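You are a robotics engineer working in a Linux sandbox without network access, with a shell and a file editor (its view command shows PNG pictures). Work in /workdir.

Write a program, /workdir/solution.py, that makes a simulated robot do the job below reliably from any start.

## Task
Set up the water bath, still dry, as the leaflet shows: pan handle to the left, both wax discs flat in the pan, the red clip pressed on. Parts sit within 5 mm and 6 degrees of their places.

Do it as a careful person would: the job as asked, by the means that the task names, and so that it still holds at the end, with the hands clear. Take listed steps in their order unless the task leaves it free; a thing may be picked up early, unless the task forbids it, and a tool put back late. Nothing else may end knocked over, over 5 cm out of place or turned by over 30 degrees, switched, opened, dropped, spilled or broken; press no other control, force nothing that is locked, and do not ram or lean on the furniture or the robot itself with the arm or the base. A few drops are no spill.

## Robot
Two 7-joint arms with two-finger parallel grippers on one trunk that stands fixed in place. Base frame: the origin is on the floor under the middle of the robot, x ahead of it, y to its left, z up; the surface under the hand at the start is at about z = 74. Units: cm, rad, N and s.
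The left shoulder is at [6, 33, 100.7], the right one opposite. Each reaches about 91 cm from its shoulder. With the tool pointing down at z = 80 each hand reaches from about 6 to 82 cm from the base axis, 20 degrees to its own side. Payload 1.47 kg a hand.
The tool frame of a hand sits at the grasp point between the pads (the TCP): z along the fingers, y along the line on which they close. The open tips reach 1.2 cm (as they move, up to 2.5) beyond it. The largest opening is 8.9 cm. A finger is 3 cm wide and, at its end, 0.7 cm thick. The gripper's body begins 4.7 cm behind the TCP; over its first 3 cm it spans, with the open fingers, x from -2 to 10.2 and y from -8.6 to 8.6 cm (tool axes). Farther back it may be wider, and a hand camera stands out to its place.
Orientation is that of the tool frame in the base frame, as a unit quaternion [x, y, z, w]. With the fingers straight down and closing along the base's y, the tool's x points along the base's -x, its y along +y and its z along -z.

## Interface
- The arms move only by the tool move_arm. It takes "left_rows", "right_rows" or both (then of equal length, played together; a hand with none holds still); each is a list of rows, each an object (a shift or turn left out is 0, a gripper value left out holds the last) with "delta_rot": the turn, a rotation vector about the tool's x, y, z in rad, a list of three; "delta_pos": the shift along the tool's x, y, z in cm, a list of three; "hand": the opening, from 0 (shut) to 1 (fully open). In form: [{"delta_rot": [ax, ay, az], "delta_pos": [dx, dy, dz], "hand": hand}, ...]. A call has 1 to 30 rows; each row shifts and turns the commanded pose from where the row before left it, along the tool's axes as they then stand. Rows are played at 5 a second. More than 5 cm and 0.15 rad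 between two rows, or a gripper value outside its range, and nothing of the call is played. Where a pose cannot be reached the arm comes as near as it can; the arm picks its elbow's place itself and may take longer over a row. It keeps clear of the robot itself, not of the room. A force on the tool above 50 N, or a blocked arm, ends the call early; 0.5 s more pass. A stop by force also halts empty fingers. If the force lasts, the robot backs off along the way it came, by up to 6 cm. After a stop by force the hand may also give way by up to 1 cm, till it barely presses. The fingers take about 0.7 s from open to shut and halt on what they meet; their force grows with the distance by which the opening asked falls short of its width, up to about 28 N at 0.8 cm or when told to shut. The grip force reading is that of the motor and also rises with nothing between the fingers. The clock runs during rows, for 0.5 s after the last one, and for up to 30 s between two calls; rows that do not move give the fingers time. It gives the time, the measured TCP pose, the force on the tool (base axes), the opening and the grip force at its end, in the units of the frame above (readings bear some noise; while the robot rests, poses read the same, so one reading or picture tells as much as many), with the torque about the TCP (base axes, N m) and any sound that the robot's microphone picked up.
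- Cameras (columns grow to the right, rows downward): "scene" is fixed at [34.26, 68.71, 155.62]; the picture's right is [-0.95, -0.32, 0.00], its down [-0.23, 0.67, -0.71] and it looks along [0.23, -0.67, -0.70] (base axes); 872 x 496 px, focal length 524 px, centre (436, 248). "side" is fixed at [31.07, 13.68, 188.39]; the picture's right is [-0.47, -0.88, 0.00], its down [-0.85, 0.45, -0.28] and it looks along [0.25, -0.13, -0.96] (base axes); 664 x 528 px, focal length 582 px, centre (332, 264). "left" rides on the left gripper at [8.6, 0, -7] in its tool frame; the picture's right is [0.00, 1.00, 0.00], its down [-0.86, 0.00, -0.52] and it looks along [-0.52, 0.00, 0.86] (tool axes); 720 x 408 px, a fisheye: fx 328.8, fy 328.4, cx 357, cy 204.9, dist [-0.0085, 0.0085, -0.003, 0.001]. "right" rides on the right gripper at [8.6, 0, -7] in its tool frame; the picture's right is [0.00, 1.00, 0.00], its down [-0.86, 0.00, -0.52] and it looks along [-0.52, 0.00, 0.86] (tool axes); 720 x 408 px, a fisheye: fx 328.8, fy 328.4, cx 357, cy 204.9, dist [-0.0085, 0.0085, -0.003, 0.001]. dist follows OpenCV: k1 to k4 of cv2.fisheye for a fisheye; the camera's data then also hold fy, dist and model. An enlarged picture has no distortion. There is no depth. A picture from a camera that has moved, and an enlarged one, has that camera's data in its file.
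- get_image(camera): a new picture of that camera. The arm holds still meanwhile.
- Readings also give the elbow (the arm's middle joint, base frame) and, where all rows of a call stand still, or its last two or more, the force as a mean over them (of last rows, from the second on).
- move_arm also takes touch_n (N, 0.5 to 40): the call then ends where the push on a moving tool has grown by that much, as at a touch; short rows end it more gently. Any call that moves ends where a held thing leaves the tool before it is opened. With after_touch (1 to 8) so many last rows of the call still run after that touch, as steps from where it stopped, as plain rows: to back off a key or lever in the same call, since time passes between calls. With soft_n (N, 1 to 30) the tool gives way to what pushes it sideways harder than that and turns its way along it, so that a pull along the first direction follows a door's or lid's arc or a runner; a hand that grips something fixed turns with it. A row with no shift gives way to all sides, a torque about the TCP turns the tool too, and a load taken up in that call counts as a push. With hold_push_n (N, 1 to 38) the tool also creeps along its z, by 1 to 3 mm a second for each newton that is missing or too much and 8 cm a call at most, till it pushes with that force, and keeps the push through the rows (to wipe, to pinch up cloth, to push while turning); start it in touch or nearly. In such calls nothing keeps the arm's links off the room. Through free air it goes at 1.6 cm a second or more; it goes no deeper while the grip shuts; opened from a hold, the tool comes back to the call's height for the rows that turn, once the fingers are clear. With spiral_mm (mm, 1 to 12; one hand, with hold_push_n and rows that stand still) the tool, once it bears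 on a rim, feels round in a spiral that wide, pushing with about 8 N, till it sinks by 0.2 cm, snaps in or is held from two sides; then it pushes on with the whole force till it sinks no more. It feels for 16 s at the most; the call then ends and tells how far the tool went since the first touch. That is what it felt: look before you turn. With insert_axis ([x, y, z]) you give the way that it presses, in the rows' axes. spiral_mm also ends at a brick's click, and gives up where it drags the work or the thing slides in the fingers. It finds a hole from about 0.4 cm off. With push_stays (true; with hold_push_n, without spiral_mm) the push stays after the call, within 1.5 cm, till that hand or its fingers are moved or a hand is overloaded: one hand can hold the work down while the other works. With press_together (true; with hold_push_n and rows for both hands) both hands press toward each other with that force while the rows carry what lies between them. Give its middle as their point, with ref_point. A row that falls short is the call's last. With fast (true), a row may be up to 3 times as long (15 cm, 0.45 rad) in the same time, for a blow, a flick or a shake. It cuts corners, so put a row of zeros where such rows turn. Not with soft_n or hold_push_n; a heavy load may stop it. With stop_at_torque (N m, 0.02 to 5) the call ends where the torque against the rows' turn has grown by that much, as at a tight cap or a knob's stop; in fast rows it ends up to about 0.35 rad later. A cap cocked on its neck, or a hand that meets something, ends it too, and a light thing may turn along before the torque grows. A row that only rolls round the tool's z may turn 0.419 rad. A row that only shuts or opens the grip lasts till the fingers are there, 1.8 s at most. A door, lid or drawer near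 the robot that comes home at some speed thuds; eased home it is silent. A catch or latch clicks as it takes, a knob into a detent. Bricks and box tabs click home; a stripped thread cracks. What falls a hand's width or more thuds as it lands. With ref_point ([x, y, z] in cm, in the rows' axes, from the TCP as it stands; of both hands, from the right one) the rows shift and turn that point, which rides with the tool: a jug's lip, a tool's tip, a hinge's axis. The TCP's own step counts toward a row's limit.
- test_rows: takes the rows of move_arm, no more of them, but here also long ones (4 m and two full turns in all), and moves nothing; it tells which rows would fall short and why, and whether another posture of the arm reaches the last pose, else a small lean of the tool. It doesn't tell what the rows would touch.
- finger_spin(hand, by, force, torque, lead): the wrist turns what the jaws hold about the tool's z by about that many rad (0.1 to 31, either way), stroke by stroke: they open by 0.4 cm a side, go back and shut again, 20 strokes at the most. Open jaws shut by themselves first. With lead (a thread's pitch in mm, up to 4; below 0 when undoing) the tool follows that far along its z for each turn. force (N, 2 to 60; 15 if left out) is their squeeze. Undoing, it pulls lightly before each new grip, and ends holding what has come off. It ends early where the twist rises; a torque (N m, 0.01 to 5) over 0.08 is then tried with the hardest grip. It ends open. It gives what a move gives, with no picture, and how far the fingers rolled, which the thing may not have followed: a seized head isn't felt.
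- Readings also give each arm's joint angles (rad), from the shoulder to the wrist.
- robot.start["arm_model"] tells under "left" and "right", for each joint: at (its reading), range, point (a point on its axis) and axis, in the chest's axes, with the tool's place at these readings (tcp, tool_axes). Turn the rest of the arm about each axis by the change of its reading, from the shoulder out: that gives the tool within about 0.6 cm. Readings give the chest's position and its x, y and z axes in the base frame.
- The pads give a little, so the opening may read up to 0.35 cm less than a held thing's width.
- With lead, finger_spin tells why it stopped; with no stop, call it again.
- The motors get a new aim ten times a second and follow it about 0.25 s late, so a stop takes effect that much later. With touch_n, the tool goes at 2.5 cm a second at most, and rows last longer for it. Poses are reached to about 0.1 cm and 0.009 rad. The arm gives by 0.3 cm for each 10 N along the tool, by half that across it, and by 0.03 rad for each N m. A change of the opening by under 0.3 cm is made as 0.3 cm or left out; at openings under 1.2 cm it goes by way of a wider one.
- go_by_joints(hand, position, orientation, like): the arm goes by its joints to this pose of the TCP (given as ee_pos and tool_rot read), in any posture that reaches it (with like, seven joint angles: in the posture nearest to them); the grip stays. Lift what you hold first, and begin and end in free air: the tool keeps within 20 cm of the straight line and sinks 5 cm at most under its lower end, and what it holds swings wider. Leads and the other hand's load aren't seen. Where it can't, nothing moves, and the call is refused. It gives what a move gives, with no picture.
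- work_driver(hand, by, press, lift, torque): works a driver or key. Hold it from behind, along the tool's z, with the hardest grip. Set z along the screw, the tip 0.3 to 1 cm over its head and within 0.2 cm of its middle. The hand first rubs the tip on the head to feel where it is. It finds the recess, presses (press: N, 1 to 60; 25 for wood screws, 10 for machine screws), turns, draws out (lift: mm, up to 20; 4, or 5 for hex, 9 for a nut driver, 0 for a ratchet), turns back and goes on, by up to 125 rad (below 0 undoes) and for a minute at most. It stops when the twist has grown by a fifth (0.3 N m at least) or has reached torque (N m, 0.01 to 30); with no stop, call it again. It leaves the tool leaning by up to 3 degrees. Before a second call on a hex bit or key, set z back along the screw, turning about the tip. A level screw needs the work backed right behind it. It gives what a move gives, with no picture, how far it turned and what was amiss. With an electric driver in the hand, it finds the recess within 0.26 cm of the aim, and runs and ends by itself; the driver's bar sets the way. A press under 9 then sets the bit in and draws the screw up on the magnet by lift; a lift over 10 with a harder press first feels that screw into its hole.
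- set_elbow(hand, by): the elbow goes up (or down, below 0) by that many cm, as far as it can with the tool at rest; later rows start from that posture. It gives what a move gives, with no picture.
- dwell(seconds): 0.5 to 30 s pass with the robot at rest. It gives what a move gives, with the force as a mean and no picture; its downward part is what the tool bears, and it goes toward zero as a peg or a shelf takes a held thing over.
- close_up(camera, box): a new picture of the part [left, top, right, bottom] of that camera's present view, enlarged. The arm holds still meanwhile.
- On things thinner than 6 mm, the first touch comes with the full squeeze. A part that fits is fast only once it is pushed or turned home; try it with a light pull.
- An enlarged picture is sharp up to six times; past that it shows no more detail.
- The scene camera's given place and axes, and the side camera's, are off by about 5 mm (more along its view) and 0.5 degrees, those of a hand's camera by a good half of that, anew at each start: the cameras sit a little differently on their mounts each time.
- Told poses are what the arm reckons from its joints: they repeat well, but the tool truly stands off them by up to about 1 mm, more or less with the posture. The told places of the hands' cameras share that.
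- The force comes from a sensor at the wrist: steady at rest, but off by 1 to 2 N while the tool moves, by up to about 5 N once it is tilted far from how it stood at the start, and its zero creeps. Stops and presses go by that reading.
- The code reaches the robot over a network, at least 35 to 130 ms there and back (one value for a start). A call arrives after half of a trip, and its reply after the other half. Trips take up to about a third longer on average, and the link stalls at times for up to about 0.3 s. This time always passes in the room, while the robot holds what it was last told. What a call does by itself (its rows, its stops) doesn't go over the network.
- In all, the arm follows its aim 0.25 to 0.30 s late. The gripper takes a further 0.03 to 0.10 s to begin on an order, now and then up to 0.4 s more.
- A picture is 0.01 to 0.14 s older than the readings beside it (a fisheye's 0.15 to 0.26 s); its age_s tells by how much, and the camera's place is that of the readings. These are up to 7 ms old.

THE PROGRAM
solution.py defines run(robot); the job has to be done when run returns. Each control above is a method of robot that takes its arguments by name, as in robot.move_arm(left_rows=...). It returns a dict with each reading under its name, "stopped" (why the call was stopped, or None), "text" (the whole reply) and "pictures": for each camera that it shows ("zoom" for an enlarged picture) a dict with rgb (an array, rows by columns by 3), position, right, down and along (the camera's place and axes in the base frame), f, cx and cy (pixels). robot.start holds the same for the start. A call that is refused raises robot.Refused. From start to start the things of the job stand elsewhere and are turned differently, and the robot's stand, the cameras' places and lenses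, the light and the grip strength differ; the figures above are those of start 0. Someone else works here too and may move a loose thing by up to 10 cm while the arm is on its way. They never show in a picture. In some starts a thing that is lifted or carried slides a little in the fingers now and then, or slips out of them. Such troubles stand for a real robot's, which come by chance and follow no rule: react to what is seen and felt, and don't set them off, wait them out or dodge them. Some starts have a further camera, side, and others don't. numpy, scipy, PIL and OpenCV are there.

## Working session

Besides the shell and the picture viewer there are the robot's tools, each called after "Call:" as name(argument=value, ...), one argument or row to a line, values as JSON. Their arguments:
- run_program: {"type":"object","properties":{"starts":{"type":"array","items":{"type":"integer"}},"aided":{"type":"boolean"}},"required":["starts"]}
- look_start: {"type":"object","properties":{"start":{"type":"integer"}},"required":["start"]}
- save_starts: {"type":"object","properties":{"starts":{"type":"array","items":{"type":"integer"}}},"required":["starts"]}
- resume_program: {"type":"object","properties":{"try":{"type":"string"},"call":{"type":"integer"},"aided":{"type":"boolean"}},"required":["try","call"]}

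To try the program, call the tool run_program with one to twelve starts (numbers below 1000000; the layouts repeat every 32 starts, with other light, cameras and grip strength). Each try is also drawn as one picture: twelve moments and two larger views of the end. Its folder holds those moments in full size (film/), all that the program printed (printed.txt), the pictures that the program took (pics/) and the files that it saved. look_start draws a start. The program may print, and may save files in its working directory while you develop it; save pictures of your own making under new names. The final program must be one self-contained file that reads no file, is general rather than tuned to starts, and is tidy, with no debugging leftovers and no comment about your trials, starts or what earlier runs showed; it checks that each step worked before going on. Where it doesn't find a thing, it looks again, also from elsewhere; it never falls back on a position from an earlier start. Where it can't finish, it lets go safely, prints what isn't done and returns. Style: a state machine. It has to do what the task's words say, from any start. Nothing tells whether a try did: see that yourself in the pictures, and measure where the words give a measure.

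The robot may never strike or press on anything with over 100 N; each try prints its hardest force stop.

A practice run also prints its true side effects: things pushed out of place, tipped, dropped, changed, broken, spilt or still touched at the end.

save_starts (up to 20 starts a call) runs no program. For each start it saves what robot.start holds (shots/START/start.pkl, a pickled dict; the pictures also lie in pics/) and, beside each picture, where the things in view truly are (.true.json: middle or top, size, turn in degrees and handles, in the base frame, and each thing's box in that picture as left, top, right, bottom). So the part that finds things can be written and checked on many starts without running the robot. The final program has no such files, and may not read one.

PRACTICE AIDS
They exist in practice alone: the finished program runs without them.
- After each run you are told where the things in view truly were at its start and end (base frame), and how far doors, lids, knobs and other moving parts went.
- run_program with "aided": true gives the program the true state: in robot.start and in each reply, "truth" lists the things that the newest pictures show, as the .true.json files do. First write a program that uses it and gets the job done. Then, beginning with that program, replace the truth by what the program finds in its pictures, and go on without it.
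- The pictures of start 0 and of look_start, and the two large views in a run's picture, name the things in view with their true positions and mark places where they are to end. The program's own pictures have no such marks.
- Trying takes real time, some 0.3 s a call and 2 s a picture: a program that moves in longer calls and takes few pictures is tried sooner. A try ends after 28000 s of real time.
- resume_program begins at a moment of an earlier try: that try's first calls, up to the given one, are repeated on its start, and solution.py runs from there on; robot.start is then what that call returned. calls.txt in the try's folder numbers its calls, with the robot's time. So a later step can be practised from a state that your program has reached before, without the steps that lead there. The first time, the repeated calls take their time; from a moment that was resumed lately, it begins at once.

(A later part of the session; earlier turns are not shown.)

Call:
resume_program(
  try="052_start128",
  call=422,
)

```text
start 128: the program ran to its end; ended at 1066 s after 140 calls; force stops 0; side effects: none; picture: runs/055_start128/film.png
truly, at the start (base frame, cm): enamel pot middle [67.9, 28.0, 78.3], turned 167.0 degrees; trivet middle [50.5, 28.6, 76.1], turned 93.0 degrees; steam collar middle [71.1, -41.2, 76.7], turned -77.0 degrees; melting pan middle [53.5, -40.2, 80.4], turned -83.0 degrees; wax disc middle [49.2, 10.5, 76.1], turned -114.0 degrees; wax disc middle [62.2, 10.4, 76.1], turned 8.0 degrees; dial thermometer middle [54.1, -20.8, 77.2], turned 48.0 degrees; thermometer clip middle [62.6, -22.7, 76.4], turned -18.0 degrees; wax warmer middle [62.4, -7.0, 78.2], turned -90.0 degrees; yellow work board middle [62.0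, -7.0, 76.9], turned -90.0 degrees
truly, at the end (base frame, cm): enamel pot middle [62.7, -6.6, 84.1], turned 89.0 degrees; trivet middle [61.4, -6.3, 82.3], turned 149.0 degrees; steam collar middle [62.8, -6.8, 87.8], turned -91.0 degrees; melting pan middle [63.2, -2.0, 88.2], turned -91.0 degrees; wax disc middle [63.1, -6.7, 84.3], turned -161.0 degrees; wax disc middle [63.1, -6.7, 85.9], turned 101.0 degrees; dial thermometer middle [54.3, -20.5, 77.2], turned 48.0 degrees; thermometer clip middle [47.9, -31.6, 76.4], turned -102.0 degrees; wax warmer middle [62.4, -7.0, 78.2], turned -90.0 degrees; yellow work board middle [62.0, -7.0, 76.9], turned -90.0 degrees; water bath leaflet middle [92.2, 2.8, 87.3], turned -98.0 degrees
```

```bash
cd /workdir; grep -v "CHOOSE\|glance\|measure_grip\|watch" runs/055_start128/dev.txt | cut -c1-160 | head -50
```

```text
#422 t0 w0 cpu1 REVIEW upper wax disc
  #430 inspect collar 0.61 [0.71 0.51] 446 d [ 0.78  2.78  0.05  0.   -0.   -0.66] at [63.53 -4.68 86.48] tilt 0.0 hd 89.4
  #437 inspect pan 0.8 [0.81 0.78] 945 d [ 0.07  0.71  0.04 -0.   -0.   -1.46] at [63.54 -4.39 83.19] tilt 0.0 hd -91.4
  #444 inspect upper wax disc 0.77 [0.74 0.8 ] 250 d [-0.04  0.4   0.02  0.   -0.    0.  ] at [63.48 -5.12 85.3 ] tilt 0.0 hd -179.9
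#444 t838 w25 cpu7 CENTRE collar
#450 t856 w44 cpu10 REVIEW collar
  #457 inspect collar 0.8 [0.82 0.77] 327 d [-0.04  0.23  0.01  0.   -0.   -1.75] at [62.08 -6.29 86.49] tilt 0.0 hd 87.6
  #465 inspect pan 0.75 [0.76 0.74] 958 d [-0.29 -0.41 -0.03 -0.    0.   -1.4 ] at [62.15 -6.04 83.16] tilt 0.0 hd -92.8
  #471 inspect upper wax disc 0.88 [0.9  0.85] 252 d [-0.31 -0.41 -0.1  -0.    0.   -0.  ] at [62.08 -6.77 85.19] tilt 0.0 hd -179.9
#471 t890 w68 cpu13 CENTRE collar
#477 t906 w83 cpu15 REVIEW collar
  #484 inspect collar 0.87 [0.89 0.84] 322 d [-0.14  0.33  0.03 -0.    0.    1.35] at [62.95 -6.74 86.52] tilt 0.0 hd 89.0
  #491 inspect pan 0.73 [0.75 0.71] 951 d [ 0.06  0.08 -0.01 -0.   -0.    1.19] at [62.72 -6.51 83.15] tilt 0.0 hd -91.6
  #498 inspect upper wax disc 0.84 [0.87 0.81] 251 d [ 0.1   0.07  0.02  0.   -0.   -0.  ] at [62.68 -7.25 85.22] tilt 0.0 hd -179.9
#498 t940 w109 cpu18 ADJUST pan
#507 t963 w126 cpu19 PLACE pan
   #511 move_arm stop: stopped in row 13 (right hand): touch [] [-0.8 -0.3 -1.1]
#514 t975 w140 cpu20 REVIEW pan
  #521 inspect collar 0.88 [0.91 0.86] 313 d [-0.2  -0.11 -0.09 -0.    0.    0.44] at [62.75 -6.85 86.42] tilt 0.0 hd 89.4
  #528 inspect pan 0.79 [0.75 0.82] 952 d [-0.03 -0.05 -0.06 -0.12 -0.   -0.68] at [62.99 -6.92 83.16] tilt 0.0 hd -91.2
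  #534 inspect upper wax disc 0.86 [0.86 0.86] 251 d [-0.02 -0.05 -0.13 -0.12 -0.    0.  ] at [62.97 -7.66 85.15] tilt 0.0 hd -178.9
#534 t1009 w166 cpu24 NUDGE upper wax disc
   #537 move_arm stop: stopped in row 7 (right hand): touch [] [-0.9 -0.9  1.1]
#541 t1026 w183 cpu24 CHECK upper wax disc
  #548 inspect upper wax disc 0.85 [0.88 0.82] 249 d [-0.06  0.1  -0.01 -0.   -0.   -0.  ] at [62.82 -6.77 85.15] tilt 0.0 hd -178.9
  err [-0.19 -0.19  0.04] [0.27 0.  ]
#548 t1037 w193 cpu26 NUDGE upper wax disc
   #551 move_arm stop: stopped in row 7 (right hand): touch [] [-0.7 -0.3  1.4]
#555 t1054 w210 cpu26 CHECK upper wax disc
  #562 inspect upper wax disc 0.87 [0.88 0.86] 248 d [ 0.    0.12 -0.01 -0.   -0.   -0.  ] at [62.98 -6.8  85.14] tilt 0.0 hd -178.9
  err [-0.15 -0.02  0.03] [0.16 0.  ]
#562 t1066 w221 cpu29 CHECK clip
end #562 t1066 w221
```

```bash
cd /workdir && wc -l src/*.py && ls runs | tail -5 && cat src/00_head.py
```

```text
    19 src/00_head.py
   300 src/10_geometry.py
   116 src/20_shapes.py
   186 src/30_edges.py
   248 src/40_search.py
   227 src/50_arm.py
   300 src/60_parts.py
   371 src/70_planner.py
   401 src/80_skills.py
   342 src/90_job.py
  2510 total
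051_start128
052_start128
053_start128
054_start128
055_start128
"""Set up the water bath as its leaflet shows it.

The parts are found by fitting edge models to close-ups of the hand cameras.  Grasps and
places are chosen against a collision and reach model, and a state machine puts the parts
on in the leaflet's order, checking each one.  Units: cm, N, rad.
"""
import heapq
import itertools
from contextlib import suppress
from dataclasses import dataclass, field, replace
from enum import Enum, auto
from functools import cached_property, lru_cache

import cv2
import numpy as np
from scipy import ndimage
from scipy.spatial import ConvexHull
from scipy.spatial.transform import Rotation
```

```bash
cd /workdir && cat src/90_job.py
```

```text
# ---------------------------------------------------------------------------------------------
# The job
# ---------------------------------------------------------------------------------------------

WANTED, ENOUGH, ALLOWED = (0.3, 2.8 * DEG), (0.42, 4.5 * DEG), (0.5, 6 * DEG)
AWKWARD, NEAR, LEAST_NUDGE = 3.5, 0.9, 0.15
MOST_PICKS, MOST_ADJUSTMENTS, MOST_TROUBLES = 14, 8, 24


class State(Enum):
    START = auto()
    SURVEY = auto()
    CHOOSE = auto()
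    CHECK = auto()
    PLAN = auto()
    CLEAR = auto()
    SHOVE = auto()
    PICK = auto()
    SET_DOWN = auto()
    CARRY = auto()
    ALIGN = auto()
    PLACE = auto()
    PRESS = auto()
    ADJUST = auto()
    CENTRE = auto()
    NUDGE = auto()
    REVIEW = auto()
    RECOVER = auto()
    FINISH = auto()
    END = auto()


class Job:
    """The state machine.  Each state is a method that returns the next state."""

    def __init__(self, robot):
        self.robot, self.worker = robot, Worker(robot)
        self.scene = self.worker.scene
        self.part = self.move = self.put = None
        self.measured = self.to_seat = self.snapped = self.reviewed = False
        self.foreseen = set()
        self.troubles = 0

    def run(self, state=State.START):
        while state is not State.END:
            try:
                state = getattr(self, state.name.lower())()
            except (Trouble, self.robot.Refused) as trouble:
                print(f"{state.name.lower()}: {trouble}")
                if state in (State.PICK, State.CARRY, State.ALIGN, State.PLACE):
                    self.move.pick.grasp.cost += 0.7
                self.troubles += 1
                state = State.RECOVER if self.troubles < MOST_TROUBLES else State.FINISH

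    def planner(self, part, grasps=None):
        return Planner(self.scene, self.worker.arms, part, grasps)

    def start(self):
        for arm in self.worker.arms:
            arm.go_by_joints(arm.parking)
        return State.SURVEY

    def survey(self):
        """Find everything that is loose, and measure the warmer, on which all else is centred."""
        warmer = self.scene.warmer
        self.worker.survey(thorough=self.troubles > 0)
        if warmer.pose is None:
            raise Trouble("the warmer is not in sight")
        if not self.measured:
            self.worker.inspect(warmer)
            self.measured, warmer.misses = True, []
        return State.REVIEW

    def choose(self):
        """Put right what sits a little off.  Else take the leaflet's next part, unless a later
        one has to be moved out of a spot that will be too tight by its turn."""
        scene = self.scene
        lower, upper = scene.discs
        for self.part in scene.in_sight():
            if self.part.follows or self.part is lower or self.part.adjustments >= MOST_ADJUSTMENTS:
                continue
            if self.part is scene.collar and any(np.linalg.norm(scene.way_to_seat(part, 1)) > ENOUGH[0]
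                                                 for part in (scene.pot, scene.collar)):
                return State.CENTRE
            built_on = any(part.placed for part in scene.after(self.part))
            limits = ENOUGH if built_on or self.part.adjustments > 2 else WANTED
            if not all(scene.within(part, *limits) for part in (scene.discs if self.part is upper else [self.part])):
                return State.NUDGE if self.part is upper else State.ADJUST
        waiting = [part for part in scene.parts if not part.placed]
        if not waiting:
            return State.FINISH if self.reviewed else State.REVIEW
        self.part = waiting[0]
        if self.part.pose is None:
            raise Lost(f"the {self.part.name} is not in sight")
        for later in waiting[1:]:
            if later.pose is not None and later not in self.foreseen and later.shape.radius < 5:
                self.foreseen.add(later)
                if self.planner(later).direct(AWKWARD) is None:
                    self.part = later
                    break
        return State.CHECK

    def check(self):
        """See from close by whether the part is in its seat."""
        scene, part = self.scene, self.part
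        if part is scene.clip and scene.in_turn(part) and not part.picks:
            self.worker.inspect(part.base)
        self.worker.inspect(part)
        part.placed = scene.in_turn(part) and scene.seated(part)
        if part.placed and part is scene.clip and not self.snapped:
            part.placed = False
            return State.PRESS
        return State.CHOOSE if part.placed else State.PLAN

    def plan(self):
        scene, part = self.scene, self.part
        if part.picks >= MOST_PICKS:
            return State.FINISH
        planner = self.planner(part)
        direct, detour = planner.direct(), None
        if direct is None:
            detour = planner.detour()
        elif direct.cost > AWKWARD and not part.picks:
            detour = planner.by_spot(direct.cost - 0.5)
        self.move, self.to_seat = detour or direct, detour is None
        if detour is None and not scene.in_turn(part):
            return State.CHOOSE
        return State.PICK if self.move else State.CLEAR

    def clear(self):
        """Set aside a loose neighbour of a part that cannot be grasped."""
        for other in self.scene.neighbours(self.part):
            self.worker.inspect(other)
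            move = self.planner(other).detour()
            if move and other.picks < MOST_PICKS / 2:
                self.part, self.move, self.to_seat = other, move, False
                return State.PICK
        return State.SHOVE

    def shove(self):
        """Push a part out of a spot that is too tight for any grasp, or else drag it by its top."""
        worker, part, planner = self.worker, self.part, self.planner(self.part)
        part.picks += 1
        if move := planner.shove(planner.tips_behind):
            part.pose = shifted(part.pose, worker.shove(move))
        elif move := planner.shove(planner.tips_on_top):
            worker.slide(move.pick, (move.put.place - part.pose)[:3, 3], 3.0)
            worker.leave(move.put)
            part.pose = move.put.place
        else:
            raise Trouble(f"the {part.name} cannot be grasped where it lies")
        return State.CHECK

    def pick(self):
        worker, part, hold = self.worker, self.part, self.move.pick
        if not worker.approach(part, hold, hold.gap):
            return State.CHECK
        part.picks, part.adjustments, part.misses, self.reviewed = part.picks + 1, 0, [], False
        worker.grasp(part, hold)
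        worker.lift(hold.standoff)
        worker.measure_grip()
        self.put = self.move.put
        return State.CARRY if self.to_seat else State.SET_DOWN

    def set_down(self):
        self.worker.set_down(self.put.place)
        if separation(self.part.pose, self.put.place)[0] > 2.0:
            self.move.pick.grasp.cost += 1.0
        return State.CHOOSE

    def plan_put(self):
        """The hold that seats the part as it now sits in the fingers, at best turned as planned."""
        worker, part = self.worker, self.part
        seat = part.nearest_alike(self.scene.seat(part), self.put.place)
        if part.placed:
            return replace(self.put, grasp=worker.grip, place=seat)
        planner = Planner(self.scene, [worker.arm], part, [worker.grip])
        for site in planner.seat_sites([seat]) + planner.seats:
            if site.hold(0):
                return site.hold(0)
        raise Trouble(f"the {part.name} sits badly in the fingers")

    def hover(self):
        """Take the part over its seat.  Returns by what distance and angle it had to be moved."""
        worker = self.worker
        self.put = self.plan_put()
        above = shifted(self.put.tool, self.part.hover * EZ)
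        distance, angle = separation(worker.arm.aim, above)
        if distance < 1.2 and angle < 8 * DEG:
            worker.arm.follow([above], step=0.5, turn_step=0.05)
        else:
            worker.travel(worker.arm, above)
        return distance, angle

    def carry(self):
        """Bring the part over its seat, till the camera sees it there."""
        worker, part = self.worker, self.part
        self.hover()
        for _ in range(4):
            worker.measure_grip()
            worker.glance(part.base)
            distance, angle = self.hover()
            if distance < 0.3 and angle < 2 * DEG:
                return State.ALIGN if part.follows else State.PLACE
        raise Trouble(f"the {part.name} does not stay put in the fingers")

    def align(self):
        """Line a close-fitting part up with its base, as the other hand's camera sees them."""
        for _ in range(4):
            self.worker.watch()
            distance, angle = self.hover()
            if distance < 0.5 and angle < 3 * DEG:
                return State.PLACE
        raise Trouble(f"the {self.part.name} does not stay put in the fingers")

    def place(self):
        """Lower the part onto its seat, and let go."""
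        worker, part = self.worker, self.part
        if not (part.follows or part.falls[0]):
            worker.lower(self.put, -NEAR)
            worker.measure_grip()
            self.put = self.plan_put()
        seat = self.scene.seat(part)
        worker.lower(self.put, 0 if self.put.place[2, 3] > seat[2, 3] + 0.1 else 0.5)
        worker.release(self.put)
        part.pose = shifted(part.pose, (seat[2, 3] - part.pose[2, 3]) * EZ)
        if not part.placed:
            return State.CHECK
        for rider in self.scene.parts:
            if rider.rests_on(part):
                rider.pose = part.pose @ inverse(self.move.pick.place) @ rider.pose
        return State.REVIEW

    def press(self):
        """Press the clip home with the shut fingertips."""
        worker, clip = self.worker, self.part
        clip.pose = pose(clip.pose[:3, 3], clip.base.pose[:3, :3])
        hold = self.planner(clip, CLIP_TOUCHES).hold_in_place()
        if hold is None:
            raise Trouble("the clip cannot be reached to press it")
        self.snapped, self.reviewed = worker.touch(hold) and worker.push_home(), False
        worker.leave(hold)
        if not self.snapped:
            hold.grasp.cost += 1.0
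            raise Trouble("the clip did not snap on")
        worker.travel(hold.arm, hold.arm.aim, FULL_GAP)
        clip.placed = True
        return State.REVIEW

    def adjust(self):
        """Lift a seated part a little, with all that it carries, to place it better."""
        worker, part = self.worker, self.part
        hold = self.planner(part).hold_in_place()
        part.adjustments += 1 if hold else MOST_ADJUSTMENTS
        if hold is None:
            return State.CHOOSE
        self.move, self.put, self.reviewed = Move(hold, hold), hold, False
        hold.grasp.cost += 0.3
        if not worker.approach(part, hold, hold.gap):
            return State.REVIEW
        worker.grasp(part, hold)
        worker.lift(NEAR * part.pose[:3, 2])
        self.put = self.plan_put()
        return State.PLACE

    def centre(self):
        """Push the collar to the middle of the warmer, or aslant towards it where the handle is in
        the way.  The pot comes along, a little behind it."""
        worker, scene, collar, planner = self.worker, self.scene, self.part, self.planner(self.part)
        way = scene.way_to_seat(collar, 1) + 0.12 * unit(scene.way_to_seat(scene.pot, 1))
        collar.adjustments += 1
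        for slant in either_way(25 * DEG, 45 * DEG):
            shift = np.cos(slant) * turn(slant * EZ) @ way
            move = planner.push(planner.tips_behind, shift, [(shape, shifted(T, shift)) for shape, T in planner.now])
            if move:
                collar.pose = shifted(collar.pose, worker.shove(move))
                scene.follow_collar()
                return State.REVIEW
        collar.adjustments = MOST_ADJUSTMENTS
        return State.CHOOSE

    def nudge(self):
        """Slide the wax discs with the shut fingertips: under a light push the upper one slides
        on the lower one, and under a firm push both go together.  Where the fingers cannot get
        at them, the pan is moved instead."""
        worker, (lower, upper) = self.worker, self.scene.discs
        hold = self.planner(upper, DISC_TOUCHES).hold_in_place()
        low, high = self.scene.way_to_seat(lower), self.scene.way_to_seat(upper)
        alone = np.linalg.norm(high - low) > WANTED[0] and upper.adjustments % 2 == 0
        shift, push, discs = (high - low, 1.0, [upper]) if alone else ((high + low) / 2, 5.0, [lower, upper])
        upper.adjustments += 1 if hold else MOST_ADJUSTMENTS
        if hold is None and not self.scene.within(upper.base, LEAST_NUDGE, WANTED[1]):
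            self.part = upper.base
            return State.ADJUST
        if hold is None or np.linalg.norm(shift) < LEAST_NUDGE:
            return State.CHOOSE
        self.reviewed = False
        if worker.slide(hold, 1.15 * shift, push):
            for disc in discs:
                disc.pose = shifted(disc.pose, shift)
        worker.leave(hold)
        return State.CHECK

    def review(self):
        """Look over what has been built."""
        scene, in_sight = self.scene, self.scene.in_sight()
        for part in scene.parts:
            if part.placed and part.follows:
                part.pose = scene.seat(part)
            if part in in_sight:
                part.placed = False
                self.worker.inspect(part)
                if part is scene.collar:
                    scene.follow_collar()
                part.placed = scene.seated(part)
        self.reviewed = True
        return State.CHOOSE

    def recover(self):
        self.worker.free_hand()
        self.foreseen.clear()
        return State.SURVEY

    def finish(self):
        """Leave both hands empty and clear, and tell what is not done."""
        worker, scene = self.worker, self.scene
        with suppress(Trouble, self.robot.Refused):
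            worker.free_hand()
        with suppress(Trouble, self.robot.Refused):
            if worker.held:
                worker.let_go()
            worker.park()
        faults = [f"the {part.name} is not {'within its tolerance' if part.placed else 'in place'}"
                  for part in scene.parts if not (part.placed and scene.within(part, *ALLOWED))]
        print("Not done: " + "; ".join(faults) if faults else "The water bath is set up.")
        return State.END


def run(robot):
    Job(robot).run()
```

```bash
cd /workdir && cat src/80_skills.py
```

```text
# ---------------------------------------------------------------------------------------------
# Skills
# ---------------------------------------------------------------------------------------------

WORKSPACE = np.array([(36, -62, 72), (100, 62, 88)])
FIRST_STATIONS = [((61, 40, 115), 0, 22), ((61, 13, 115), 0, 22)]
LAST_STATIONS = [((54, 48, 116), -50, 15), ((64, 24, 112), -80, 25), ((57, 9, 114), -20, 30)]
TOP_VIEWS = range(0, 360, 30), (0, 18, 36, 54)
SIDE_VIEWS = range(30, 151, 15), (-36, -24, -12, 0)
GOOD_SCORE, SURE_SCORE = 0.45, 0.7
TOUCH, FIRM_TOUCH, MOST_PUSH = 2.5, 7.0, 45.0


class Lost(Trouble):
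    """A thing is not where it was believed to be."""


class Worker:
    """Moves the arms about the scene, looks at it, and keeps what is known of it up to date."""

    def __init__(self, robot):
        self.arms = [Arm(robot, side) for side in ("left", "right")]
        self.scene = Scene()
        self.arm = None
        self.held = None
        self.grip = None
        self.unloaded = 0.0

    def arms_for(self, T):
        """The arms, the better one to work at a pose with first; the one at work is favoured."""
        return sorted(self.arms, key=lambda arm: np.linalg.norm(arm.chain.points[0] - T[:3, 3]) - 8 * (arm is self.arm))

    def travel(self, arm, target, gap=None):
        """Take a hand through free air to a pose, with the other hand out of the way."""
        if self.arm not in (None, arm) or (arm.swivel > 1.2 and not self.held):
            self.park()
        self.arm = arm
        load = [(self.held.shape, inverse(self.grip.tool))] if self.held else []
        self.steer(arm, target, self.scene.things(self.held), gap, load)

    def steer(self, arm, target, things, gap, load=()):
        bodies = [(hand_shape(arm.gap if gap is None else min(arm.gap, gap)), np.eye(4)), *load]
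        arm.follow(route(arm, target, bodies, self.scene, things), gap=gap)
        if target is arm.parking and arm.swivel > 0.4:
            arm.go_by_joints(target)
        elif 0.4 < arm.swivel < 1.3 and arm.joints[1] > 0.3:
            arm.raise_elbow()

    def park(self):
        if self.arm:
            self.steer(self.arm, self.arm.parking, self.scene.things(), FULL_GAP)
        self.arm = None

    # Looking

    def stations(self, thorough):
        """Rounds of (arm, tool pose) to look from: over the workspace, over the bath, and from elsewhere."""
        def spread(stations):
            return [(arm, pose((x, y * arm.outward, z), tool_down(yaw * arm.outward * DEG, lean * DEG)))
                    for arm in sorted(self.arms, key=lambda arm: arm is not self.arm)
                    for (x, y, z), yaw, lean in stations]

        yield spread(FIRST_STATIONS), not thorough
        if self.scene.warmer.pose is not None:
            arm = self.arms_for(self.scene.warmer.pose)[0]
            tools = [camera_over(self.scene.warmer.pose[:3, 3] + shift, tool_down(-30 * DEG * arm.outward, lean * DEG))
                     for shift, lean in (((1, 0, 42), 30), ((-9, 5 * arm.outward, 39), 45))]
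            yield [(arm, tool) for tool in tools], True
        yield spread(LAST_STATIONS), True

    def survey(self, thorough):
        """Look over the workspace and find all that is not in its place yet."""
        views = []
        for stations, enough in self.stations(thorough):
            for arm, tool in stations:
                self.travel(arm, tool, FULL_GAP)
                if not arm.calibrated:
                    arm.calibrate()
                    arm.set_gap(FULL_GAP)
                views.append(arm.look())
            if self.find_fixtures(views) and enough and self.find_parts(views):
                return

    def find_fixtures(self, views):
        scene = self.scene
        if scene.warmer.pose is None or scene.warmer.misses:
            fit = search(WARMER_LOOKS, views, [(Evidence(views, *WORKSPACE), np.arange(77, 83.1, 0.8))], [])
            if fit is None:
                return False
            scene.warmer.pose = levelled(fit.pose, WARMER.centre)
        else:
            self.follow_board(views)
        if scene.leaflet is None:
            behind = apply(scene.warmer.pose, BOARD.outline)[:, 0].max() + 1.5
            evidence = Evidence(views, (behind, *WORKSPACE[0, 1:]), WORKSPACE[1])
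            fit = search(LEAFLET_LOOKS, views, [(evidence, [scene.table_level])], [], SLIDING)
            scene.leaflet = (LEAFLET, fit.pose) if fit else (LEAFLET_ROOM, scene.warmer.pose @ LEAFLET_ROOM_PLACE)
        return True

    def follow_board(self, views):
        """If the board has been shifted, take all that stands on it to have gone along."""
        warmer = self.scene.warmer
        fit = warmer.fit([warmer.pose], views, self.scene.things(warmer), SLIDING)
        if fit.score > GOOD_SCORE and separation(fit.pose, warmer.pose)[0] > 0.35:
            change = fit.pose @ inverse(warmer.pose)
            for part in [warmer] + self.scene.parts:
                if part.pose is not None:
                    part.pose = change @ part.pose

    def area_around(self, views, centre, half_width, top):
        """Evidence about a point, and all the heights up to `top` at which a thing may lie."""
        low = centre * [1, 1, 0] + (-half_width, -half_width, WORKSPACE[0, 2])
        high = centre * [1, 1, 0] + (half_width, half_width, top)
        return Evidence(views, low, high), np.arange(self.scene.table_level, top, 0.65)

    def find_parts(self, views):
        """Search the board and the table, and at any height the bath and where a part last was."""
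        scene = self.scene
        loose = {part: part.pose for part in scene.parts if not part.placed}
        for part in loose:
            part.pose = None
        top = max(apply(T, shape.outline)[:, 2].max() for shape, T in scene.things() if shape.radius < 15)
        areas = [(Evidence(views, *WORKSPACE), (scene.board_level, scene.table_level)),
                 self.area_around(views, scene.warmer.pose[:3, 3], 14, top + 1)]
        for part, last in loose.items():
            others = scene.things()
            hints = [scene.warmer.pose @ stand for stand in part.stands if not part.picks]
            hints += [scene.seat(part)] * scene.in_turn(part) * (part.picks > 0) + [last] * (last is not None)
            nearby = [] if last is None else [self.area_around(views, last[:3, 3], 14, scene.board_level + 6)]
            fit = search(part.looks, views, areas + nearby, others, hints=hints, misses=part.misses)
            if fit:
                part.pose = part.settled(fit, views, others).pose
                if abs(part.pose[2, 3] - scene.board_level) < 0.3:
                    part.pose[2, 3] = scene.board_level
        lower, upper = scene.discs
        if not lower.placed and upper.pose is not None and (
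                lower.pose is None or separation(upper.pose, scene.seat(lower))[0] < 2):
            lower.pose, upper.pose = upper.pose, lower.pose
        return all(part.pose is not None for part in loose)

    def inspect(self, part):
        """Measure a part's pose from close by.  If it fits poorly, see whether it lies otherwise."""
        scene, others = self.scene, self.scene.things(part)
        views = self.close_views(part)
        fit = part.settled(part.fit([part.pose], views, others), views, others)
        if fit.score < SURE_SCORE and part.base is not None:
            centre = apply(part.pose, part.shape.centre)
            area = self.area_around(views, centre, 2 * part.shape.radius + 2, centre[2] + 1)
            found = search(part.looks, views, [area], others, sure=1.0)
            starts = [fit.pose @ pose(R=turn(spin * EZ)) for spin in both(7 * DEG)]
            for start in starts + ([found.pose] if found else []):
                other = part.settled(part.fit([start], views, others), views, others)
                if other.score > fit.score + 0.06:
                    fit = other
        if fit.score < GOOD_SCORE or np.nanmin(fit.scores) < GOOD_SCORE - 0.1:
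            part.misses.append(part.pose)
            raise Lost(f"the {part.name} is not where it was")
        part.pose = fit.pose
        lower, upper = scene.discs
        if part is upper and lower.placed:
            starts = [lower.pose] + [shifted(lower.pose, shift) for shift in 0.5 * ring_points(6)]
            fit = lower.fit(starts, views, scene.things(lower), SHIFTING)
            if fit.score > SURE_SCORE and fit.count > 20:
                lower.pose = fit.pose

    def close_views(self, part):
        """Close-ups of a part from two sides, by the first arm that gets there."""
        scene = self.scene
        for arm in self.arms_for(part.pose):
            views = []
            with suppress(NoWay):
                for tool in vantages(arm, part.shape, part.pose, scene.things(part), scene.ground(), TOP_VIEWS, 3):
                    self.travel(arm, tool, FULL_GAP)
                    views.append(arm.look(part.outline(1.2)))
            if views:
                return views
        raise Trouble(f"no hand can look at the {part.name} from close by")

    def glance(self, part):
        """Follow a part at rest in one more view; returns how far it lay off."""
        view, others = self.arm.look(part.outline(1.2)), self.scene.things(part)
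        if len(visible_edges(part.shape, part.pose, view, others)) < 30:
            return 0.0
        fit = part.fit([part.pose], [view], others, SHIFTING if part.placed else SLIDING)
        if fit.score < GOOD_SCORE:
            raise Lost(f"the {part.name} is not where it was")
        moved, part.pose = separation(part.pose, fit.pose)[0], fit.pose
        return moved

    def measure_grip(self):
        """See how the held part sits in the fingers."""
        arm, part, in_tool = self.arm, self.held, inverse(self.grip.tool)
        part.pose = arm.tool @ in_tool
        view = arm.look(part.outline(1.15))
        tool = arm.seen_tool
        axes = np.kron(np.eye(2), tool[:3, :3])
        starts = [tool @ pose(slide * EZ, turn(swing * DEG * EY)) @ in_tool
                  for slide, swing in [(0, swing) for swing in either_way(6, 14, 25)] + [(0.4, 0)]]
        fit = part.fit(starts, [view], self.scene.things(part), axes @ IN_FINGERS @ axes.T)
        if fit.score < GOOD_SCORE:
            raise Trouble(f"the {part.name} is not seen in the fingers")
        part.pose, self.grip = fit.pose, Grasp(inverse(fit.pose) @ tool, self.grip.width)

    def watch(self):
        """With the other hand's camera, see from the side how the held part stands over its base.
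        Only what shows across the lines of sight is trusted."""
        holder, part, scene = self.arm, self.held, self.scene
        watcher = next(arm for arm in self.arms if arm is not holder)
        part.pose = holder.tool @ inverse(self.grip.tool)
        hand, views = [(hand_shape(holder.gap), holder.tool)], []
        points = np.vstack([part.outline(1.4), scene.seat(part)[:3, 3] + 2.5 * ring_points(8) - 3 * EZ])
        tools = vantages(watcher, part.shape, part.pose, scene.things(part) + hand, scene.ground(), SIDE_VIEWS, 5)
        try:
            with suppress(NoWay):
                for tool in tools:
                    self.steer(watcher, tool, scene.things() + hand, FULL_GAP)
                    views.append(watcher.look(points))
        finally:
            if tools:
                self.steer(watcher, watcher.parking, scene.things() + hand, FULL_GAP)
        fits = {thing: thing.fit([thing.pose], views, scene.things(thing) + hand, hold)
                for thing, hold in ((part, FREE), (part.base, LEVEL))}
        if min(fit.score for fit in fits.values()) < GOOD_SCORE:
            return
        sights = unit([view.eye - scene.seat(part)[:3, 3] for view in views])
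        across = len(views) * np.eye(3) - sights.T @ sights
        for thing, fit in fits.items():
            shift = fit.pose[:3, 3] - thing.pose[:3, 3]
            thing.pose = shifted(fit.pose, -np.linalg.solve(np.eye(3) + 20 * across, shift))
        self.grip = Grasp(inverse(part.pose) @ holder.tool, self.grip.width)

    # Handling

    def feel_towards(self, target, way, slow=0.8):
        """Move to a pose, slowly over the last stretch along `way`.  Returns whether a touch ended it."""
        stopped = None
        if (target[:3, 3] - self.arm.aim[:3, 3]) @ unit(way) > slow:
            stopped = self.arm.move([shifted(target, -slow * unit(way))], step=0.4, touch_n=TOUCH)
        return bool(stopped or self.arm.move([target], step=0.12, touch_n=TOUCH))

    def approach(self, part, hold, gap):
        """Bring a hand to its standoff.  Returns whether the part still lies as planned."""
        self.travel(hold.arm, shifted(hold.tool, hold.standoff), gap)
        return self.glance(part) < 0.5

    def grasp(self, part, hold):
        """From the standoff, close the fingers on a part."""
        arm, tool = hold.arm, part.pose @ hold.grasp.tool
        self.arm.follow([shifted(tool, hold.standoff)])
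        if self.feel_towards(tool, -hold.standoff) and separation(arm.tool, tool)[0] > 0.3:
            arm.move([shifted(tool, hold.standoff)])
            raise Lost(f"the fingers met something on their way to the {part.name}")
        if not arm.squeeze(hold.grasp.width) or abs(arm.gap - hold.grasp.width) > 0.45:
            arm.set_gap(hold.gap)
            arm.move([shifted(tool, hold.standoff)])
            raise Lost(f"the fingers missed the {part.name}")
        self.held, self.grip = part, hold.grasp

    def lift(self, shift):
        start = self.arm.aim
        self.arm.follow([shifted(start, up * EZ) for up in (0.2, 0.6)] + [shifted(start, shift)], step=1.2)

    def lower(self, hold, beyond):
        """Lower the held part till it touches, or is so far `beyond` the place of a hold.  Where
        it catches on the way, try next where the way in is then most likely to be; where it has
        begun to go in, push more firmly."""
        arm, part, axes = self.arm, self.held, hold.place[:3, :2]
        doubt, steps = np.array(part.doubt), np.linspace(-3, 3, 61)
        grid = np.stack(np.meshgrid(steps, steps, indexing="ij"), axis=-1)
        offsets, belief = grid * doubt, np.exp(-0.5 * np.sum(grid ** 2, axis=-1))
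        reach = np.hypot(0.7 * np.array(part.play), 0.025) / (doubt * (steps[1] - steps[0]))
        rim = -np.inf
        for _ in range(int(5 * np.prod(doubt / part.play)) + 1):
            chance = ndimage.gaussian_filter(belief, reach, mode="constant")
            goal = shifted(hold.tool, axes @ offsets[np.unravel_index(chance.argmax(), chance.shape)])
            over, under = shifted(goal, (arm.aim[2, 3] - goal[2, 3]) * EZ), shifted(goal, -beyond * EZ)
            stopped = arm.move([over, under], step=0.13, touch_n=TOUCH)
            rim = max(rim, arm.tool[2, 3])
            if stopped and goal[2, 3] + part.guided < arm.tool[2, 3] < rim - 0.12:
                stopped = arm.move([under], step=0.13, touch_n=FIRM_TOUCH)
            miss = arm.tool[:3, 3] - hold.tool[:3, 3]
            if stopped and not arm.squeeze(self.grip.width):
                raise Trouble(f"the {part.name} slipped out")
            if not stopped or miss[2] < part.guided:
                return
            belief *= 1 - 0.85 * np.exp(-0.5 * np.sum(((offsets - miss @ axes) / part.play) ** 2, axis=-1))
            arm.move([shifted(arm.aim, (rim + 0.35 - arm.aim[2, 3]) * EZ)])
        self.lift(1.5 * EZ)
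        raise Trouble(f"the {part.name} catches on its way down")

    def release(self, hold):
        """Open the fingers and draw them back."""
        arm, part = self.arm, self.held
        part.pose, self.held = arm.tool @ inverse(self.grip.tool), None
        arm.set_gap(hold.gap)
        self.arm.follow([shifted(arm.aim, hold.standoff)], step=1.0)

    def touch(self, hold):
        """Set the shut fingertips on a part.  Returns whether they met it."""
        self.travel(hold.arm, shifted(hold.tool, hold.standoff), 0)
        self.arm.follow([hold.tool], step=0.5)
        self.unloaded = self.arm.push
        return self.feel_towards(shifted(hold.tool, -1.5 * EZ), -EZ, 1.8)

    def leave(self, hold):
        """Draw the shut fingertips back from a touch."""
        self.arm.move([shifted(self.arm.aim, 0.8 * EZ)], step=0.4)
        self.arm.rest()
        self.arm.follow([shifted(hold.tool, hold.standoff)], step=1.0)

    def slide(self, hold, shift, push):
        """Set the shut fingertips on a part and draw it along.  Returns whether they met it."""
        met = self.touch(hold)
        if met:
            path = [self.arm.aim] * 4 + [shifted(self.arm.aim, shift)]
            self.arm.move(path, step=0.4, hold_push_n=push + max(self.unloaded, 0))
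        return met

    def shove(self, move):
        """Set the shut fingertips down beside a part and push it along.  Returns by what shift."""
        hold, arm = move.pick, move.pick.arm
        shift = (move.put.place - hold.place)[:3, 3]
        self.travel(arm, shifted(hold.tool, hold.standoff), 0)
        if not self.feel_towards(hold.tool, -hold.standoff):
            arm.move([shifted(move.put.tool, RUN_UP * unit(shift))], step=0.3, touch_n=FIRM_TOUCH)
        arm.move([shifted(arm.aim, -RUN_UP * unit(shift))])
        done = unit(shift) * max((arm.tool - hold.tool)[:3, 3] @ unit(shift), 0)
        arm.follow([shifted(arm.aim, move.put.standoff if np.any(done) else hold.standoff)], step=1.0)
        return done

    def push_home(self):
        """From a touch, bear down harder and harder till something snaps.  The arm's give to the
        sides is made up for, as it would tip the work.  Returns whether it snapped."""
        arm = self.arm
        touch, first_aim, arm.heard = arm.tool, arm.aim, ""
        while "snap" not in arm.heard and arm.push - self.unloaded < MOST_PUSH and touch[2, 3] - arm.tool[2, 3] < 1.5:
            step = 0.8 * np.concatenate([touch[:3, 3] - arm.tool[:3, 3], rotvec(touch[:3, :3] @ arm.tool[:3, :3].T)])
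            step[2] = -0.25
            if arm.move([nudged(arm.aim, step, arm.aim[:3, 3])]):
                break
        arm.move([first_aim], step=0.4)
        return "snap" in arm.heard

    def withdraw(self, things):
        """Rise from whatever the hand has come to, as far as there is room between some things.
        An empty hand may also draw back along its fingers."""
        arm = self.arm
        hand, arm.aim = hand_shape(arm.gap), arm.tool
        ways = [EZ] if self.held else [EZ, -arm.aim[:3, 2]]
        least, path = min(LEAST_ROOM, clearance(hand, arm.aim, things, 1) - 0.1), [arm.aim]
        while len(path) <= 10 and path[-1][2, 3] < self.scene.board_level + 24:
            steps = [shifted(path[-1], way) for way in ways]
            rooms = np.where(arm.chain.solve(steps)[1], [clearance(hand, T, things, 1) for T in steps], -np.inf)
            if rooms.max() < least:
                break
            path.append(steps[rooms.argmax()])
        arm.move(path, step=1.1)

    def set_down(self, place=None):
        """Put the held part on the board, at best at a given place."""
        planner = Planner(self.scene, [self.arm], self.held, [self.grip])
        stances = (self.held.looks.stances[0], (self.arm.tool @ inverse(self.grip.tool))[:3, :3])
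        spots = (self.held.alike(T) for stance in stances for places in planner.free_spots(stance) for T in places)
        for places in itertools.chain([] if place is None else [[place]], spots):
            raised = [shifted(T, up * EZ) for T in places for up in (0, 0.3, 0.7, 1.5, 3)]
            hold = planner.sites(raised, planner.now, LIFT)[0].hold(0)
            if hold:
                with suppress(NoWay):
                    self.travel(self.arm, shifted(hold.tool, LIFT * EZ))
                    self.feel_towards(shifted(hold.tool, -3.5 * EZ), -EZ, 4.5)
                    self.release(hold)
                    return
        self.let_go()

    def free_hand(self):
        """Get the hand that was at work empty and clear."""
        arm, part = self.arm, self.held
        if arm is None:
            return
        if part:
            part.pose = arm.tool @ inverse(self.grip.tool)
            if not arm.squeeze(self.grip.width):
                self.held = None
                self.scene.let_fall(part)
            elif part.placed:
                self.feel_towards(shifted(arm.aim, -1.5 * EZ), -EZ, 1.5)
                arm.set_gap(self.grip.width + 0.7)
                self.held = part = None
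        self.withdraw(self.scene.things(part))
        if self.held:
            self.set_down()

    def let_go(self):
        """Lower what the hand holds till it touches, and open."""
        arm = self.arm
        self.feel_towards(shifted(arm.aim, (self.scene.table_level - arm.aim[2, 3]) * EZ), -EZ)
        arm.set_gap(self.grip.width + 1.0)
        self.held.pose, self.held = arm.tool @ inverse(self.grip.tool), None
        self.withdraw(self.scene.things())
```

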